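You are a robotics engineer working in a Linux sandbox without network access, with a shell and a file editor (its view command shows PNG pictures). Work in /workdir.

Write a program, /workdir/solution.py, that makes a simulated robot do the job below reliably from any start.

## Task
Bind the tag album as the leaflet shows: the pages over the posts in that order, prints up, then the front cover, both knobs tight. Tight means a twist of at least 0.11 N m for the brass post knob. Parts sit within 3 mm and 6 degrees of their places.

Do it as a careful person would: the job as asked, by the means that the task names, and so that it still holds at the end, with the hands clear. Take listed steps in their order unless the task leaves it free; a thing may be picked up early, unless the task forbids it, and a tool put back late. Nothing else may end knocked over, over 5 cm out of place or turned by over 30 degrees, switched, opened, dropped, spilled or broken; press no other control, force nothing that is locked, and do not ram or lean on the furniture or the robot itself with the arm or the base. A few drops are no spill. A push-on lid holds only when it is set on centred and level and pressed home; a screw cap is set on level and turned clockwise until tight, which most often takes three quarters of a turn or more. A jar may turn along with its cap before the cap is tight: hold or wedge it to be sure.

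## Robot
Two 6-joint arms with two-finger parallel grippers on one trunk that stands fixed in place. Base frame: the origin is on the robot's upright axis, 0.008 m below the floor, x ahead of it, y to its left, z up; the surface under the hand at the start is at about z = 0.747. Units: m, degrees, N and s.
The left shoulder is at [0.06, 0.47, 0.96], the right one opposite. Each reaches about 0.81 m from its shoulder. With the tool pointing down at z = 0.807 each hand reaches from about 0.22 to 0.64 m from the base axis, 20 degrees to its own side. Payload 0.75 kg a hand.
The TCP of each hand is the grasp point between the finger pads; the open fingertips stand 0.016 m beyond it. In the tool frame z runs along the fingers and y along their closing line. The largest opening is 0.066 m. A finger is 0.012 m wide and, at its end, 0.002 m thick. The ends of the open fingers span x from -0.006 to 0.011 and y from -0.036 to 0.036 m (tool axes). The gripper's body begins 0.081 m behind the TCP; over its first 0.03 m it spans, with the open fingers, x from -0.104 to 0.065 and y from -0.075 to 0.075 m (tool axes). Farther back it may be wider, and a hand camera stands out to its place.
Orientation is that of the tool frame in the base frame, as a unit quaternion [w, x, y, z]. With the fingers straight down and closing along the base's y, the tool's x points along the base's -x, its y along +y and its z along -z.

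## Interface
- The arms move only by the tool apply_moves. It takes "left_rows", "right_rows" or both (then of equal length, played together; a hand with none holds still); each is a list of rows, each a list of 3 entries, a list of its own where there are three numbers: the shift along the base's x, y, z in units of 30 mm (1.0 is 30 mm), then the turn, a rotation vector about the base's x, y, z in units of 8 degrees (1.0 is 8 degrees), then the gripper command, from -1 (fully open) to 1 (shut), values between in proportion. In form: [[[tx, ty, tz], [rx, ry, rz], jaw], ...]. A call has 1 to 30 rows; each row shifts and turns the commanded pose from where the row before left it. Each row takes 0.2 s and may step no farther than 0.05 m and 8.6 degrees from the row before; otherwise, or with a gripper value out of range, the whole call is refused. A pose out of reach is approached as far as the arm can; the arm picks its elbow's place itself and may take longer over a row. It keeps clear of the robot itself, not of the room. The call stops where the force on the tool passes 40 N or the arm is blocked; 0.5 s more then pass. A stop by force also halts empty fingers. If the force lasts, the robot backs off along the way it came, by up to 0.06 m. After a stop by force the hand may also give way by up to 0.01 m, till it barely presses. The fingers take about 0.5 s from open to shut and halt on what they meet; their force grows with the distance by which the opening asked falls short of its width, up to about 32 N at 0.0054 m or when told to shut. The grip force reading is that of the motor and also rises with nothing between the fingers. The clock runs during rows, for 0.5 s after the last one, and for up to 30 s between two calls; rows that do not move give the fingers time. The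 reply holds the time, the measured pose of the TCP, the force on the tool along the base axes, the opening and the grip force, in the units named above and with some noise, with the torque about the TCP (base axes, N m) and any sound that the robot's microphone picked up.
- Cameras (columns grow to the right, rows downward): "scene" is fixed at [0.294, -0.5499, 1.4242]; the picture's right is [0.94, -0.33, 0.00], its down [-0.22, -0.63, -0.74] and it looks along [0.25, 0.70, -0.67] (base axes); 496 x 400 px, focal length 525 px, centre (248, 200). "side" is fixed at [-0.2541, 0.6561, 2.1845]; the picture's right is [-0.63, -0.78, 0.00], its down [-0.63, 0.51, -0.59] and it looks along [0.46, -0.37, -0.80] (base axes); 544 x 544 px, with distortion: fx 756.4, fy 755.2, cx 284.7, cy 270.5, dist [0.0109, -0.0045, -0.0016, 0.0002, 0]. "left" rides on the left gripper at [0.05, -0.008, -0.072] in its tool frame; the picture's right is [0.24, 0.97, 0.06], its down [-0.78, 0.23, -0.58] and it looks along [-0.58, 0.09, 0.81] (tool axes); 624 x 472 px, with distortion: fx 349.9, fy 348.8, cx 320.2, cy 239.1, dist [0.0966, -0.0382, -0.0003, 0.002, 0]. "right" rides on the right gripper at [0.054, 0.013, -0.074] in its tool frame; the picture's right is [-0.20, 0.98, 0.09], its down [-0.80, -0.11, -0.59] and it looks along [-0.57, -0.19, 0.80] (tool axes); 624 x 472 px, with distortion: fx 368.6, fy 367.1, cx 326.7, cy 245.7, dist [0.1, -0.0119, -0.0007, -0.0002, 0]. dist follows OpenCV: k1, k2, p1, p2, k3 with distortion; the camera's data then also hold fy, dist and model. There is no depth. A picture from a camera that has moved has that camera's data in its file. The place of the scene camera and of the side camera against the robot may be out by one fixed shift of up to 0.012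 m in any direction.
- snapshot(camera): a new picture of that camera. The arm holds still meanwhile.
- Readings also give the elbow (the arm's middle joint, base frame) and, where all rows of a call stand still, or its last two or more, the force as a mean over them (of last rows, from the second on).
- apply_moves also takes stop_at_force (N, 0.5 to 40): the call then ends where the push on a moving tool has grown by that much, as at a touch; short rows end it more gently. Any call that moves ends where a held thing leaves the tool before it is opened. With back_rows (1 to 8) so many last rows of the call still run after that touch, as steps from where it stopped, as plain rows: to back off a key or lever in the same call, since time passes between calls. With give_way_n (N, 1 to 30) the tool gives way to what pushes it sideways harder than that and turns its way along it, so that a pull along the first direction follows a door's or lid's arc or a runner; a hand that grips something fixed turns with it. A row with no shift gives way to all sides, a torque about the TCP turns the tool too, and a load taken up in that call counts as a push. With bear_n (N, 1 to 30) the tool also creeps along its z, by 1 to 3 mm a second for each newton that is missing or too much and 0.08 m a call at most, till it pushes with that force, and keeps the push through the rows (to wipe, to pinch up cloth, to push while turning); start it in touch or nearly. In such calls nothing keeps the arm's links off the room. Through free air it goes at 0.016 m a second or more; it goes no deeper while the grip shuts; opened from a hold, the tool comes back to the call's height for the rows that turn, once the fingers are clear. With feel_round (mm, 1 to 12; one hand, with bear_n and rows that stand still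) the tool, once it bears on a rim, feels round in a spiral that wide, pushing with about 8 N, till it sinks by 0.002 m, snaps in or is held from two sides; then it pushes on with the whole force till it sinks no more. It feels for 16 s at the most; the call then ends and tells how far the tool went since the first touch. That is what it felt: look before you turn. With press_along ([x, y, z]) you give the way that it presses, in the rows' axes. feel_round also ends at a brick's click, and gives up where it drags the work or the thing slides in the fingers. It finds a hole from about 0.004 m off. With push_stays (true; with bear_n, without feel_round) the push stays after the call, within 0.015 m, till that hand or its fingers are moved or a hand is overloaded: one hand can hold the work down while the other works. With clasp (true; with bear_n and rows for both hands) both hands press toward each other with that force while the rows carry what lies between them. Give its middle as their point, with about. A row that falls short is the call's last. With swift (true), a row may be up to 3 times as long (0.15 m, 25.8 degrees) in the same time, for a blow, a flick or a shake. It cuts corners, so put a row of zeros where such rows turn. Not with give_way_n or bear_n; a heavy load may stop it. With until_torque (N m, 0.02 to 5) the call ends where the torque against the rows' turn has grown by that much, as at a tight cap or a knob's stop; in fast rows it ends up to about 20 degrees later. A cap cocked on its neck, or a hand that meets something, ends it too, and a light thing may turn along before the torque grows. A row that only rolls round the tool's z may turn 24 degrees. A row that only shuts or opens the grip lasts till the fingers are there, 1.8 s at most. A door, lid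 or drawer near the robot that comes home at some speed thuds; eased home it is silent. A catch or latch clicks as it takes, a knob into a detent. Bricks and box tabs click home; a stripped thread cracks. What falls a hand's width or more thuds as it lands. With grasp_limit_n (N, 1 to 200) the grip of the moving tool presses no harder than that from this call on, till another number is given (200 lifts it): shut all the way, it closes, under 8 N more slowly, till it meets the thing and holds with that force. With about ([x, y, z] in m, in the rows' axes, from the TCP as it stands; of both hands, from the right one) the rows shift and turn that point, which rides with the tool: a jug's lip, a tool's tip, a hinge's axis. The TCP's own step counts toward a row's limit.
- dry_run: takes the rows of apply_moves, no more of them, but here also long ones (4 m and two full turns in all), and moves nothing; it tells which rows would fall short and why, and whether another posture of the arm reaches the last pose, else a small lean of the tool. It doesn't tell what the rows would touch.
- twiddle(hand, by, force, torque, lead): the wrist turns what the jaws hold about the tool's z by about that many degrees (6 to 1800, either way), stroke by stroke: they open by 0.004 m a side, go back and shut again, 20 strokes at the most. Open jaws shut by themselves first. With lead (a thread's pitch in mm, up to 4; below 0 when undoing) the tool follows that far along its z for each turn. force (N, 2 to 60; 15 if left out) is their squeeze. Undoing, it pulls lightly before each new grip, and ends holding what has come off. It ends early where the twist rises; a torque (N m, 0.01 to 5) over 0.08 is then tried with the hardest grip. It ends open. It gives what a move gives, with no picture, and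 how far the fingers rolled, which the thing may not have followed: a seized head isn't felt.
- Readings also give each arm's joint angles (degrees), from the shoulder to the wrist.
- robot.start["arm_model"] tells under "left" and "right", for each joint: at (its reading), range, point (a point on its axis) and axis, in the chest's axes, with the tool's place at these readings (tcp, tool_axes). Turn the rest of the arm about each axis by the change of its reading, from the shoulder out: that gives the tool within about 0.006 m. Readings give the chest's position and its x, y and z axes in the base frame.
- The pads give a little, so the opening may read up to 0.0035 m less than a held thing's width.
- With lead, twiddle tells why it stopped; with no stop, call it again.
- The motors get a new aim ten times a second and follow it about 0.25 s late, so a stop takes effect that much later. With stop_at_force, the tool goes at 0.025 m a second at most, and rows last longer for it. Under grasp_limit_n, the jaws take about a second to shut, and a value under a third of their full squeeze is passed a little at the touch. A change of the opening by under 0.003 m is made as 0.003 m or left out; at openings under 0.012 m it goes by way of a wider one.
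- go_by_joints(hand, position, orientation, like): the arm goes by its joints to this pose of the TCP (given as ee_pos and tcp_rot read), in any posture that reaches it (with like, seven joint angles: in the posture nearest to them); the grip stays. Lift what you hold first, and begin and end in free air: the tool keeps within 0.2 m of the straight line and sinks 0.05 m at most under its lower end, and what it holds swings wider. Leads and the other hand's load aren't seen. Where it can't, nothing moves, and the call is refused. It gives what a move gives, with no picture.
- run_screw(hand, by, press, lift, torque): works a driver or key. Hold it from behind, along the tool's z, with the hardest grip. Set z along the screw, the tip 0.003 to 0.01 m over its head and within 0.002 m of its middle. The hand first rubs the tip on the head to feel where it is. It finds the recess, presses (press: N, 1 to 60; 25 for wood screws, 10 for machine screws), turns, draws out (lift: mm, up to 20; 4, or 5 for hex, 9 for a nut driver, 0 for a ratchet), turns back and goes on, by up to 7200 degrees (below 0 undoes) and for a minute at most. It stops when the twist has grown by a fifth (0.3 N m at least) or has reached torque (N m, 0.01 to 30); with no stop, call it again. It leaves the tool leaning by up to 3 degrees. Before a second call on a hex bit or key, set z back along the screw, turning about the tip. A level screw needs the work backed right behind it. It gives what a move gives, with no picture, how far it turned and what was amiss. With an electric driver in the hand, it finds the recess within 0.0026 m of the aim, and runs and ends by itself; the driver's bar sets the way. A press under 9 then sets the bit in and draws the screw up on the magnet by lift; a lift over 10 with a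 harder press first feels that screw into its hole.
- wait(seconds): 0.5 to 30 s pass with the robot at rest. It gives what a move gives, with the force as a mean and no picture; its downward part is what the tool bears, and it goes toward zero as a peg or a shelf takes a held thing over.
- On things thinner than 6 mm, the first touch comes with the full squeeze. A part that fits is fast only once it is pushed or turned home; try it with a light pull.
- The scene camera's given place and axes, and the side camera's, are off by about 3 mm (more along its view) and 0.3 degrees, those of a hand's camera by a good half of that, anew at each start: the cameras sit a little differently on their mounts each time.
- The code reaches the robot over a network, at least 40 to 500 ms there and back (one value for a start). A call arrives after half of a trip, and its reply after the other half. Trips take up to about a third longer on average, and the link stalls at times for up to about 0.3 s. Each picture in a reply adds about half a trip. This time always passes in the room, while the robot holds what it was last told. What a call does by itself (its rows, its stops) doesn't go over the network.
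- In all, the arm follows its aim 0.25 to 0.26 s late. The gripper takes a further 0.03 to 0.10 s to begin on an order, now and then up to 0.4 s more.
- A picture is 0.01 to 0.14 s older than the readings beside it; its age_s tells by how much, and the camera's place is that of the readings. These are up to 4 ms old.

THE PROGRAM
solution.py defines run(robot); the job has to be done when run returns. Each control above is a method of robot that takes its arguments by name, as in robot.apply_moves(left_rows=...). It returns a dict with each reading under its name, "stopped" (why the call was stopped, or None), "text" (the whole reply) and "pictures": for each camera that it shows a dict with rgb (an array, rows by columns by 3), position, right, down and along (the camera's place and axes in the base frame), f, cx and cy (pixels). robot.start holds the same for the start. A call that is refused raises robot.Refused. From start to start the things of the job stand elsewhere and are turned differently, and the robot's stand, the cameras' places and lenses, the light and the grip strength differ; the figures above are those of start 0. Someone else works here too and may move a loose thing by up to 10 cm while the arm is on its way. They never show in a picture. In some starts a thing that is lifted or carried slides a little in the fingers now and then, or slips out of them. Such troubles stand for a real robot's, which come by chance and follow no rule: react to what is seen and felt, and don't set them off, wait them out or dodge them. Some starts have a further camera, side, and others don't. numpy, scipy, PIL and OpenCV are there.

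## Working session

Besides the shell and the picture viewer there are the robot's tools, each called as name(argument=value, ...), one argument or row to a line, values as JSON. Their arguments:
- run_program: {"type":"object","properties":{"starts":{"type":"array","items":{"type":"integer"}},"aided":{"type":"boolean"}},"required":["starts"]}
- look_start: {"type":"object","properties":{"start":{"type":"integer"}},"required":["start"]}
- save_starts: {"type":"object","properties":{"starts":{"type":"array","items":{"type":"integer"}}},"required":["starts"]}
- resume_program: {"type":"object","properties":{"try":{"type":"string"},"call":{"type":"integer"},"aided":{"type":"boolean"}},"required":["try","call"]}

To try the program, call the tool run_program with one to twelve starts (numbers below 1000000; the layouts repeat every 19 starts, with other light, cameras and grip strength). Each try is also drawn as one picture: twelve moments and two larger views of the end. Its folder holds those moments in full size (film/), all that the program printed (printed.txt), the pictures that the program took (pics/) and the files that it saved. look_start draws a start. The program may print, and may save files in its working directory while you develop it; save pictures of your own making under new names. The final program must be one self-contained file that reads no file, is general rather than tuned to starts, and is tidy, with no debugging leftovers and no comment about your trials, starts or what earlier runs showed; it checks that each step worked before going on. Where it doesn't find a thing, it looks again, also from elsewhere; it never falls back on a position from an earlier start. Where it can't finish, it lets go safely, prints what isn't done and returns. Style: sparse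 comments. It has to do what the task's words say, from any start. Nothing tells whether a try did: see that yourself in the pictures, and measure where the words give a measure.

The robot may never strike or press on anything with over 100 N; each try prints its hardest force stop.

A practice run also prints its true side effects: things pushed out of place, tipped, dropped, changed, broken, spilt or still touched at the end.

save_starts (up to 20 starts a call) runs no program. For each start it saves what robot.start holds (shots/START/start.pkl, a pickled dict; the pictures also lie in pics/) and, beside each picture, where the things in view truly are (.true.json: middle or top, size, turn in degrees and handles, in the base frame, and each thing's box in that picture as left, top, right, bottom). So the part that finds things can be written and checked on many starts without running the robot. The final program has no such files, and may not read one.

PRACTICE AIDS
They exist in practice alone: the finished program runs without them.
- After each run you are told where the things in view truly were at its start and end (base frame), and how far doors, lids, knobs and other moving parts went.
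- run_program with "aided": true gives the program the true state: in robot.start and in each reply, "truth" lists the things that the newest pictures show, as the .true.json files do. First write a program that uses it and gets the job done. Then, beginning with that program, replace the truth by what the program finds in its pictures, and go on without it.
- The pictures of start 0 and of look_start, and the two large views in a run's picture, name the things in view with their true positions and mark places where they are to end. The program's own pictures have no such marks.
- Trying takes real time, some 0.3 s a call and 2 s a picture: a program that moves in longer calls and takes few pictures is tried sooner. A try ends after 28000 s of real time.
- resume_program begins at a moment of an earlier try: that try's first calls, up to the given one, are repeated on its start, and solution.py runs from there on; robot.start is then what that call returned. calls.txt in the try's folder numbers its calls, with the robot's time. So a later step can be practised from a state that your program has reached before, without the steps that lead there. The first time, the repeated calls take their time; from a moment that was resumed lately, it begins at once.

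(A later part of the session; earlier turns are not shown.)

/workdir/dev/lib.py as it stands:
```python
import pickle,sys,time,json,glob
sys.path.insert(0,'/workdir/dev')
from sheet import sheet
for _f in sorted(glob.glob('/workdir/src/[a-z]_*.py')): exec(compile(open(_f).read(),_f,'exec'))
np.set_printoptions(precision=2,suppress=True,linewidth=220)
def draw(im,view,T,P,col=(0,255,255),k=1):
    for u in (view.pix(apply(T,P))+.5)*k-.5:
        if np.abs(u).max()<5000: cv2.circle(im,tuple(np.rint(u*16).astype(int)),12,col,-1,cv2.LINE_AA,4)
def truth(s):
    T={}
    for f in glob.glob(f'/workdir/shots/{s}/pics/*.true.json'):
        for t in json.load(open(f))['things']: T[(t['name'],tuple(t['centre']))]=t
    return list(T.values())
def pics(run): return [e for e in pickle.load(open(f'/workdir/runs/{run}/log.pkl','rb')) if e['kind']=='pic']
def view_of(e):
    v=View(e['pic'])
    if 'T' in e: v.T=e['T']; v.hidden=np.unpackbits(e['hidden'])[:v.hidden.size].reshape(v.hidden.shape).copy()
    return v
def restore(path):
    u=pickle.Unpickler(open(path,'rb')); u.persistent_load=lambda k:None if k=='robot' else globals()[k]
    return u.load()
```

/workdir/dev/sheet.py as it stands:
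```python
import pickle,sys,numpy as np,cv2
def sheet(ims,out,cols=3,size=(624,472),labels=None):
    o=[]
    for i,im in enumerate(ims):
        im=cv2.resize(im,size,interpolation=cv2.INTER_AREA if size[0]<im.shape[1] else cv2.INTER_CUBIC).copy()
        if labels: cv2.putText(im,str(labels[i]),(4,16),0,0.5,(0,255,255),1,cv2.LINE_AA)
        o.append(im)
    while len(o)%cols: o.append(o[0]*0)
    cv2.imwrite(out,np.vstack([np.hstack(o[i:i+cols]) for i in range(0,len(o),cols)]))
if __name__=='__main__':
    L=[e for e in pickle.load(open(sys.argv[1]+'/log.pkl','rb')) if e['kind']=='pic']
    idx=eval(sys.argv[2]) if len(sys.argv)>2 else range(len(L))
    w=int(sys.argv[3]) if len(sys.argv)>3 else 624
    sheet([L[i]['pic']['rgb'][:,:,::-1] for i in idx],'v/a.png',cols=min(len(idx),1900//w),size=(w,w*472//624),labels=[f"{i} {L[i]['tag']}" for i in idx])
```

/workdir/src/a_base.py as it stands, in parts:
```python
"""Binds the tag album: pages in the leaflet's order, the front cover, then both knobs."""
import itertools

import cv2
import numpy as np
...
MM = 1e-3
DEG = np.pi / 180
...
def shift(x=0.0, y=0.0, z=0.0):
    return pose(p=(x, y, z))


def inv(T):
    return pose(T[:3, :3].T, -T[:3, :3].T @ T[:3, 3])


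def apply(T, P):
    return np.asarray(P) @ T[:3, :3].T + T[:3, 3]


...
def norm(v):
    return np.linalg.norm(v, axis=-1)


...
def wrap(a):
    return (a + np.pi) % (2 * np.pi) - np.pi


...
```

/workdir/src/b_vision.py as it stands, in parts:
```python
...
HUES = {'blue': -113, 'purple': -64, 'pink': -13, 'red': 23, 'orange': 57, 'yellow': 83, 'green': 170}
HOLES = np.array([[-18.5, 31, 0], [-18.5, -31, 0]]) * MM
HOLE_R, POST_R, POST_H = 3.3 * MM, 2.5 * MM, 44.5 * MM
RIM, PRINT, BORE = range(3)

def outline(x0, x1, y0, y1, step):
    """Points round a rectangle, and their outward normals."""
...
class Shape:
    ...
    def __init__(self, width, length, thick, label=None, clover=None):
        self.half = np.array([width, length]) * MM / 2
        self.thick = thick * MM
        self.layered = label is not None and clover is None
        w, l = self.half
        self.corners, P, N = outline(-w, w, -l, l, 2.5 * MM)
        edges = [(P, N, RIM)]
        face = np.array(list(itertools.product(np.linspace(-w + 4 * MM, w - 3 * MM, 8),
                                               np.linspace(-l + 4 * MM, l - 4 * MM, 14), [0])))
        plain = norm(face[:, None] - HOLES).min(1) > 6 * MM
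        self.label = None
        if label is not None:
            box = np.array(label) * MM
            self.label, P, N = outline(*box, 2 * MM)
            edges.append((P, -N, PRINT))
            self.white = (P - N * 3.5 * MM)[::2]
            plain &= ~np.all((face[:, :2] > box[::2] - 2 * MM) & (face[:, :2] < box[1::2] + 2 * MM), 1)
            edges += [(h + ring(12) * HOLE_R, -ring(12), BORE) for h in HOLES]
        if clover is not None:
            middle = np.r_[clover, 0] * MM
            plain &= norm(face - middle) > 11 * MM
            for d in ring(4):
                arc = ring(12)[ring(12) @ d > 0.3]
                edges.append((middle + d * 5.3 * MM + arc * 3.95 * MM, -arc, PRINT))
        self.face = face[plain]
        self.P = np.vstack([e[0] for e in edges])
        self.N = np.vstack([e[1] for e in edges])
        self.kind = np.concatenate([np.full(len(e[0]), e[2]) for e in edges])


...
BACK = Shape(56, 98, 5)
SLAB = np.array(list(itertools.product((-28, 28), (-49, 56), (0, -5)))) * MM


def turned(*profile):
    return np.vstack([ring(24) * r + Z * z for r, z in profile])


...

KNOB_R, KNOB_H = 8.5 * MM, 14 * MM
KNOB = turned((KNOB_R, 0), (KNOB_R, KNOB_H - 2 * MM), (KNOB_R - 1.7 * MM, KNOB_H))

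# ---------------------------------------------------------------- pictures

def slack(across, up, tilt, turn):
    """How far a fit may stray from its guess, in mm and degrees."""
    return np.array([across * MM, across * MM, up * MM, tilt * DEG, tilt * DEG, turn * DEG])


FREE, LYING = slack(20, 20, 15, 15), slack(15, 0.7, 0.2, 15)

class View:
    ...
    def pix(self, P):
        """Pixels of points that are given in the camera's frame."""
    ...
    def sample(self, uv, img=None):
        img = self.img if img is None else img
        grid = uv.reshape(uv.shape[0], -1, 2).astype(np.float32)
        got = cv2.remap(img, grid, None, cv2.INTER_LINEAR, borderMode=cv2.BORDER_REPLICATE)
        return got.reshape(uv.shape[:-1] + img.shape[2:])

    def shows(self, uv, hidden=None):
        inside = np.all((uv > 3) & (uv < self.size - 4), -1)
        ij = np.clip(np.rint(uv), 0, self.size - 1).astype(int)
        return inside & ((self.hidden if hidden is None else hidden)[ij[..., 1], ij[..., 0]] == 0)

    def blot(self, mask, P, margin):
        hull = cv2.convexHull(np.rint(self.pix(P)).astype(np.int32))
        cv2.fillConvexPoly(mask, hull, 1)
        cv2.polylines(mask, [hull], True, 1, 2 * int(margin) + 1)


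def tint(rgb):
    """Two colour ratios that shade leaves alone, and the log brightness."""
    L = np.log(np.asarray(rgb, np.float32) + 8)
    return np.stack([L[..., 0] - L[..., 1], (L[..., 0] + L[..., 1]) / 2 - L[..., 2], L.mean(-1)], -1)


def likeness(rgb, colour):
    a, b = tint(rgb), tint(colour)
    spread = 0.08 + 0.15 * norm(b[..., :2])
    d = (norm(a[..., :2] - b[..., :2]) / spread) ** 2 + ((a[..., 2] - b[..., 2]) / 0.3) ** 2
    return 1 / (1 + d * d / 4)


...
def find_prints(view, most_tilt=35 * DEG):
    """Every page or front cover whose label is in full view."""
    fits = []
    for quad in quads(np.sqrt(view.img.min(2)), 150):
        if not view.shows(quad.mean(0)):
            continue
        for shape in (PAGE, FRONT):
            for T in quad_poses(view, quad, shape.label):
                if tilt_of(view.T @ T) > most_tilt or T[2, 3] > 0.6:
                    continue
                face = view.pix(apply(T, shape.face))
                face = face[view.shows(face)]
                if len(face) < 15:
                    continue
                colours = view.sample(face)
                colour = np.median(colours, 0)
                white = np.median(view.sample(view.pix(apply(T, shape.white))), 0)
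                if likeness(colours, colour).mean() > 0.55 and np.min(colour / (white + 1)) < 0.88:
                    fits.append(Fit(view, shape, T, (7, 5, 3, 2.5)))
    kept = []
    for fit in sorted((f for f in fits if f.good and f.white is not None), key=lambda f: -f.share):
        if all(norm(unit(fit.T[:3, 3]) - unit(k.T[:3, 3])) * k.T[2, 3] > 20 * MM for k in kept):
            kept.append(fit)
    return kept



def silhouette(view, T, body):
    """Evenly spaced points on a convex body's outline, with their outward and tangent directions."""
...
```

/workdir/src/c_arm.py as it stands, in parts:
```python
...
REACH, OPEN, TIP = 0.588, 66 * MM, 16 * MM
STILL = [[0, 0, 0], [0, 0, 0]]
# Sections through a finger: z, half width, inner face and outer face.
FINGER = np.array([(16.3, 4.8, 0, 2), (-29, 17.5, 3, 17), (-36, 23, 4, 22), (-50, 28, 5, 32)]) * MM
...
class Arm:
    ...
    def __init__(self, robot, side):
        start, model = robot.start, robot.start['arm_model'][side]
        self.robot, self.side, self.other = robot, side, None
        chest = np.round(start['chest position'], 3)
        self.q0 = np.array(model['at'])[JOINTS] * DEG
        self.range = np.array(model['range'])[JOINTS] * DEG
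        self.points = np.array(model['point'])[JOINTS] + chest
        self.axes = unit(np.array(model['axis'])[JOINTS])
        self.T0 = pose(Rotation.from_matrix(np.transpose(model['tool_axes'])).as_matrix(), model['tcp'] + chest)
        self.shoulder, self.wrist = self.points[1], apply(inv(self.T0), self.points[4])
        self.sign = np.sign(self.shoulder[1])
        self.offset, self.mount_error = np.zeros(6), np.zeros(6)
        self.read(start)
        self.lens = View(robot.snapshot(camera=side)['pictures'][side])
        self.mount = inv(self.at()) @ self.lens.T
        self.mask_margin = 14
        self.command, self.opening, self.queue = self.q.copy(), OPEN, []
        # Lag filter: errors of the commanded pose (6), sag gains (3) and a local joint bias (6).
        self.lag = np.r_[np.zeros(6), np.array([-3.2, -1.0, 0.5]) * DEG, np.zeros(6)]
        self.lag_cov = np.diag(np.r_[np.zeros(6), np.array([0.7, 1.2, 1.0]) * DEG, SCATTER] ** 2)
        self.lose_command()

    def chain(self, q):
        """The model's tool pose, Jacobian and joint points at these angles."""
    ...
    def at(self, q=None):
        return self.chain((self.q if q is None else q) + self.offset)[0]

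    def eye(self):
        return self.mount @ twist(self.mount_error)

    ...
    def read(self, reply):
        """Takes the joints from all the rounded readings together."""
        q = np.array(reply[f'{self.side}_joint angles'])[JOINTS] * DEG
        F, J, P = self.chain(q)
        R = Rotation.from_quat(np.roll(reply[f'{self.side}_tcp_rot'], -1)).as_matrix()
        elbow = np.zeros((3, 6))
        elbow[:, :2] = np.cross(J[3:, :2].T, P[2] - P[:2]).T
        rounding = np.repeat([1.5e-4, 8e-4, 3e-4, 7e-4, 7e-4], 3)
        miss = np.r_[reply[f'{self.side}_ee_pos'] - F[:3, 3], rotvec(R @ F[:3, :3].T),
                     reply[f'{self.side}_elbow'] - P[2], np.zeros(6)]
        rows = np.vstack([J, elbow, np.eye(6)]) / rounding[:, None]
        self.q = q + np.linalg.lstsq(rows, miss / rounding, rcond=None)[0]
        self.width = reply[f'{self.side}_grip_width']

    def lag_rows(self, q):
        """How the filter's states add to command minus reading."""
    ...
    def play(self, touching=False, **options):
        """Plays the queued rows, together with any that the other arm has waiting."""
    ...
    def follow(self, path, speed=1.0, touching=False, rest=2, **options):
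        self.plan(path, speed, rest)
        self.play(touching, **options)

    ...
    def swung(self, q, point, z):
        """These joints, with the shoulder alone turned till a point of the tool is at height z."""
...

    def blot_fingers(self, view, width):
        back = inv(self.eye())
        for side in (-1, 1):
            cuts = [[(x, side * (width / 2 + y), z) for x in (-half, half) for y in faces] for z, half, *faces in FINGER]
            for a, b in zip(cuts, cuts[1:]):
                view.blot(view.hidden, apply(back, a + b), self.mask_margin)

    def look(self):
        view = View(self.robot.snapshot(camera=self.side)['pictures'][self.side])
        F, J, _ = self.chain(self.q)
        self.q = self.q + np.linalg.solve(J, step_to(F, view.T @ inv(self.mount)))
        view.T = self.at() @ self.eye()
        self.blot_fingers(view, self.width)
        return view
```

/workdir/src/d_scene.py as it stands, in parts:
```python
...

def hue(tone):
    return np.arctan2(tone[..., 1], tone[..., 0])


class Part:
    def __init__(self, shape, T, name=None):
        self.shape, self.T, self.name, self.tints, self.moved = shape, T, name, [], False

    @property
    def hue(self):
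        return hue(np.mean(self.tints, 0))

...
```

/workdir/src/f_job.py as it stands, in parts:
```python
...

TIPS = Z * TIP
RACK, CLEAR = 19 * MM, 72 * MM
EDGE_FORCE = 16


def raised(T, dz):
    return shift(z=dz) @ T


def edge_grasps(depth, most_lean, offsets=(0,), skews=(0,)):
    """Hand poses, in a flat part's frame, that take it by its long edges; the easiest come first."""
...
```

View /workdir/v/a.png

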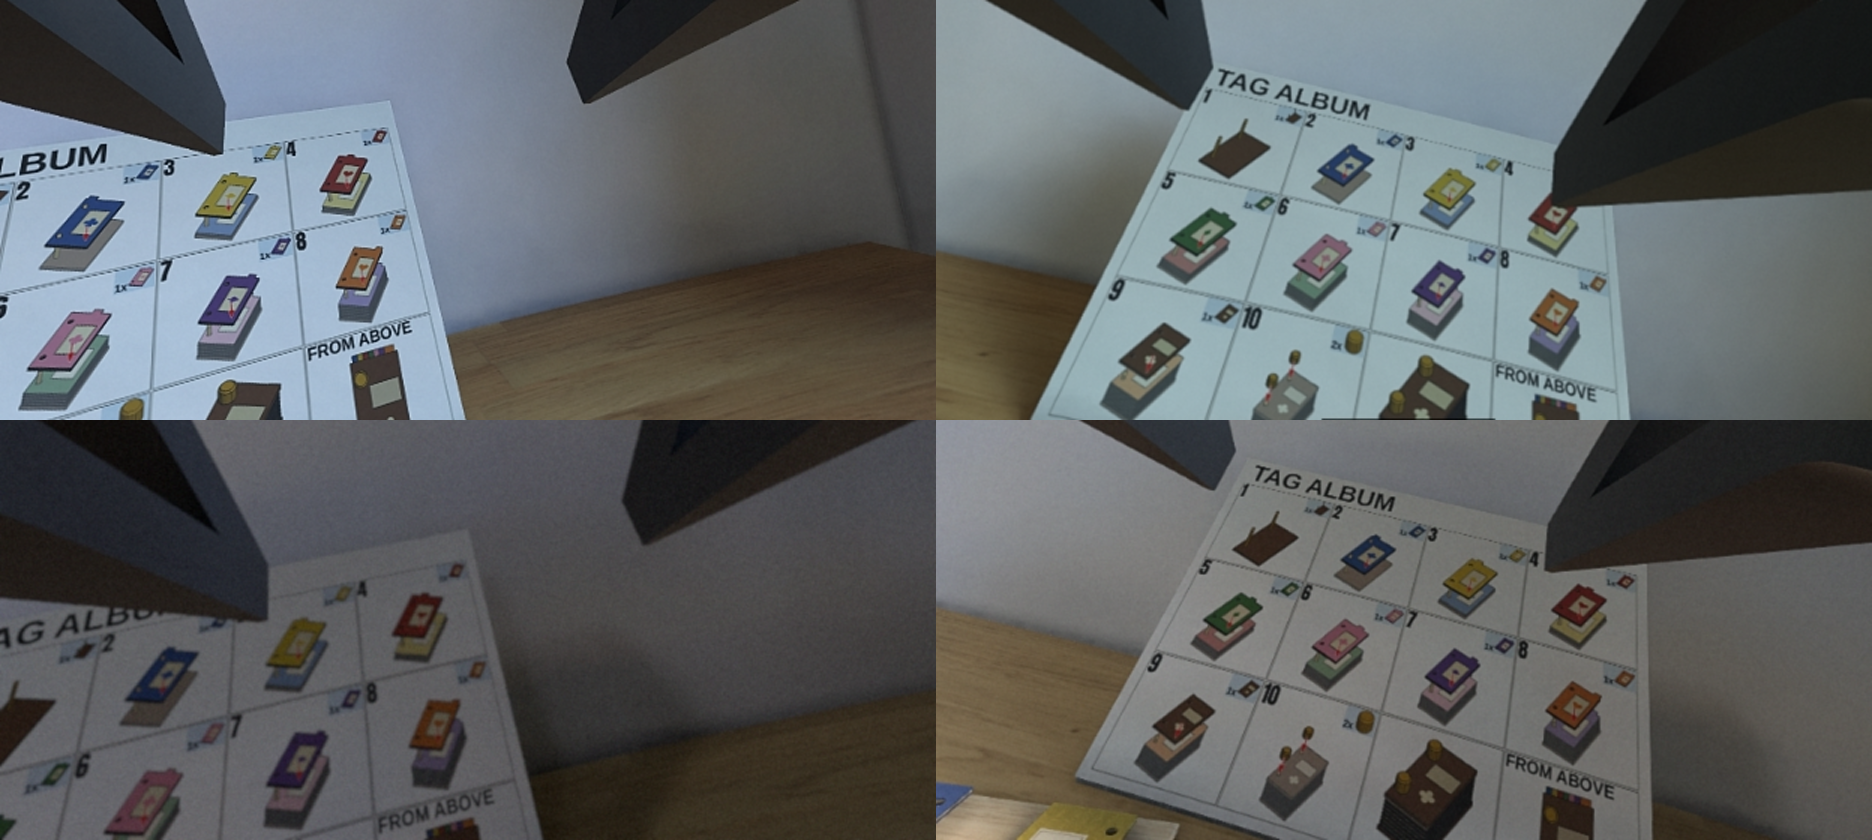

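```bash
cd /workdir && cp -r src src_ctx2 && python3 - <<'E'
p='src/a_base.py'; s=open(p).read()
s=s.replace("import itertools\n","import itertools\nfrom types import SimpleNamespace\n")
s=s.replace('''def inv(T):''','''def raised(T, dz):
    return shift(z=dz) @ T


def inv(T):''')
open(p,'w').write(s)

p='src/b_vision.py'; s=open(p).read()
s=s.replace('''        self.corners, P, N = outline(-w, w, -l, l, 2.5 * MM)
''','''        self.body = np.array(list(itertools.product((-w, w), (-l, l + TAB * self.layered), (0, -self.thick))))
        _, P, N = outline(-w, w, -l, l, 2.5 * MM)
''')
s=s.replace("SLAB = np.array(list(itertools.product((-28, 28), (-49, 56), (0, -5)))) * MM\n","")
s=s.replace("HOLE_R, POST_R, POST_H = 3.3 * MM, 2.5 * MM, 44.5 * MM\n","HOLE_R, POST_R, POST_H = 3.3 * MM, 2.5 * MM, 44.3 * MM\nTAB, INK = 7.5 * MM, 0.4 * MM\n")
a=s.index("KNOB_R, KNOB_H"); b=s.index("# ---------------------------------------------------------------- pictures")
s=s[:a]+'''KNOB = SimpleNamespace(half=np.full(2, 8.5 * MM), thick=14 * MM, body=turned((8.5, -14), (8.5, -2), (6.8, 0)) * MM)


'''+s[b:]
s=s.replace("FREE, LYING = slack(20, 20, 15, 15), slack(15, 0.7, 0.2, 15)","FREE = slack(20, 20, 15, 15)")
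s=s.replace("    return kept\n\n\n\n","    return kept\n\n\n")
s=s.replace('''def likeness(rgb, colour):''','''def hue(tone):
    return np.arctan2(tone[..., 1], tone[..., 0])


def likeness(rgb, colour):''')
s+='''

def brass_share(view, P):
    """How much of the patch that these points span is brass-coloured."""
    mask = np.zeros_like(view.hidden)
    view.blot(mask, apply(inv(view.T), P), 0)
    return np.sum((view.brass > 0.5) & (mask > view.hidden)) / max(mask.sum(), 1)


def drawings(view, middle):
    """Places and colours of the drawings on a sheet that leans back about this point."""
    grain, up = 1.5 * MM, np.array([0.59, 0, 0.81])
    rows, columns = np.mgrid[-170:170, -260:260] * grain
    uv = view.pix(apply(inv(view.T), middle - columns[..., None] * Y - rows[..., None] * up))
    sheet = view.sample(uv) + 1
    paper = cv2.morphologyEx(cv2.blur(sheet, (5, 5)), cv2.MORPH_CLOSE, np.ones((45, 45)))
    sheet = sheet / cv2.blur(paper, (15, 15))
    ink = ((cv2.blur(sheet, (3, 3)).min(2) < 0.78) & view.shows(uv)).astype(np.uint8)
    ink = cv2.morphologyEx(ink, cv2.MORPH_CLOSE, np.ones((3, 3)))
    ink = cv2.morphologyEx(ink, cv2.MORPH_OPEN, np.ones((3, 3)))
    _, labels, stats, middles = cv2.connectedComponentsWithStats(ink)
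    places, tones = [], []
    for k, (_, top, width, height, area) in enumerate(stats):
        if 250 < area < 2500 and max(width, height) < 75:
            upper = slice(top, top + height * 2 // 5)
            tints = tint(200 * sheet[upper][labels[upper] == k])[:, :2]
            places.append(middles[k] * grain)
            tones.append(np.median(tints[norm(tints) >= np.median(norm(tints))], 0))
    return np.array(places), np.array(tones)


def page_order(view, middle, hues):
    """Indices of these hues in the order of the leaflet's steps 2 to 8, if the picture shows them all."""
    places, tones = drawings(view, middle)
    cells = np.array([divmod(step, 4) for step in range(1, 8)])
    best, order = 24 * DEG, None
    for first, last in itertools.permutations(places, 2):
        across = (last - first) / 3
        if not (0.065 < across[0] < 0.14 and abs(across[1]) < 0.03):
            continue
        expected = first + (cells - [1, 0]) @ [across[::-1] * [-0.9, 0.9], across]
        gaps = norm(expected[:, None] - places)
        shown = tones[gaps.argmin(1)]
        if gaps.min(1).max() < 0.3 * across[0] and norm(shown).min() > 0.2:
            misses = np.abs(wrap(hue(shown)[:, None] - hues))
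            steps, pages = linear_sum_assignment(misses ** 2)
            if misses[steps, pages].max() < best:
                best, order = misses[steps, pages].max(), pages
    return order
'''
open(p,'w').write(s)

p='src/d_scene.py'; s=open(p).read()
s=s.replace('''def hue(tone):
    return np.arctan2(tone[..., 1], tone[..., 0])


''','')
s=s.replace("        self.shape, self.T, self.name, self.tints, self.moved = shape, T, name, [], False\n","        self.shape, self.T, self.name, self.tints = shape, T, name, []\n        self.lost, self.racked, self.eye = T is None, False, None\n")
open(p,'w').write(s)

p='src/c_arm.py'; s=open(p).read()
s=s.replace("        self.command, self.opening, self.queue = self.q.copy(), OPEN, []\n","        self.command, self.opening, self.queue = self.q.copy(), OPEN, []\n        self.load = self.held = None\n")
s=s.replace('''    def blot_fingers(''','''    def press(self, depth):
        """Aims this far below where the hand rests; zero takes the push off."""
        self.follow([self.swung(self.q, TIPS, self.tips()[2] - depth)], touching=True, rest=0)

    def roll(self, angle, step=23 * DEG, **options):
        n = int(abs(angle) / step) + 1
        turn = self.chain(self.command)[1][3:, 5] * angle / n
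        self.command = self.command + np.r_[np.zeros(5), angle]
        self.queue += [[[0, 0, 0], (turn / (8 * DEG)).tolist()]] * n
        self.play(True, **options)

    def blot_fingers(''')
s=s.replace('''    def eye(self):''','''    def tips(self):
        return apply(self.at(), TIPS)

    def eye(self):''')
s=s.replace("STILL = [[0, 0, 0], [0, 0, 0]]\n","TIPS = Z * TIP\nSTILL = [[0, 0, 0], [0, 0, 0]]\n")
s=s.replace("        self.width = reply[f'{self.side}_grip_width']\n","        self.width = reply[f'{self.side}_grip_width']\n        self.torque = -R[:, 2] @ reply[f'{self.side}_ft_torque']\n")
s=s.replace("        view.T = self.at() @ self.eye()\n        self.blot","        view.T, view.arm = self.at() @ self.eye(), self\n        self.blot")
open(p,'w').write(s)
E
cat > dev/t24.py <<'E'
exec(open('/workdir/dev/lib.py').read())
names=list(HUES); H=np.array(list(HUES.values()))*DEG
for r in sys.argv[1:]:
    for e in pics(r):
        if 'leaflet' in e['tag']:
            v=view_of(e); m=np.array([.82,.05,.895]); t=time.time(); P,T=drawings(v,m); o=page_order(v,m,H)
            print(r,e['side'],None if o is None else [names[i] for i in o],round(time.time()-t,2))
            if len(sys.argv)<4: print([(int(p[0]*1000),int(p[1]*1000),int(hue(t)/DEG),round(float(norm(t)),2)) for p,t in zip(P,T)])
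E
python3 dev/t24.py 009_start0 009_start14
```

```text
009_start0 right None 0.1
[(265, 130, -127, 0.17), (297, 204, -116, 0.6), (402, 202, 79, 0.77), (503, 200, 28, 0.74), (508, 289, 55, 0.73), (410, 293, -59, 0.37), (307, 297, 11, 0.37), (514, 351, 9, 0.07), (425, 348, 67, 0.56)]
009_start0 left None 0.09
[(173, 131, -146, 0.06), (272, 131, -144, 0.07), (301, 205, -115, 0.5), (403, 202, 80, 0.74), (194, 212, 52, 0.34), (504, 289, 55, 0.7), (408, 293, -59, 0.36), (308, 297, 12, 0.35), (204, 301, 152, 0.36), (415, 356, 54, 0.39), (315, 381, 54, 0.27), (213, 391, 51, 0.33)]
009_start14 right None 0.09
[(407, 218, 81, 0.97), (516, 218, 34, 0.85), (203, 217, 57, 0.46), (299, 219, -114, 0.59), (305, 305, 12, 0.45), (408, 315, -52, 0.44), (514, 316, 59, 0.92)]
009_start14 left None 0.08
[(268, 142, 102, 0.02), (185, 142, 111, 0.02), (198, 224, 50, 0.42), (306, 219, -116, 0.54), (414, 218, 79, 0.91), (525, 219, 29, 0.87), (201, 314, 142, 0.39), (306, 315, 10, 0.4), (412, 316, -55, 0.42), (520, 317, 56, 0.89), (410, 396, 50, 0.46), (515, 384, 53, 0.47), (203, 406, 51, 0.43), (305, 411, 54, 0.27)]
```

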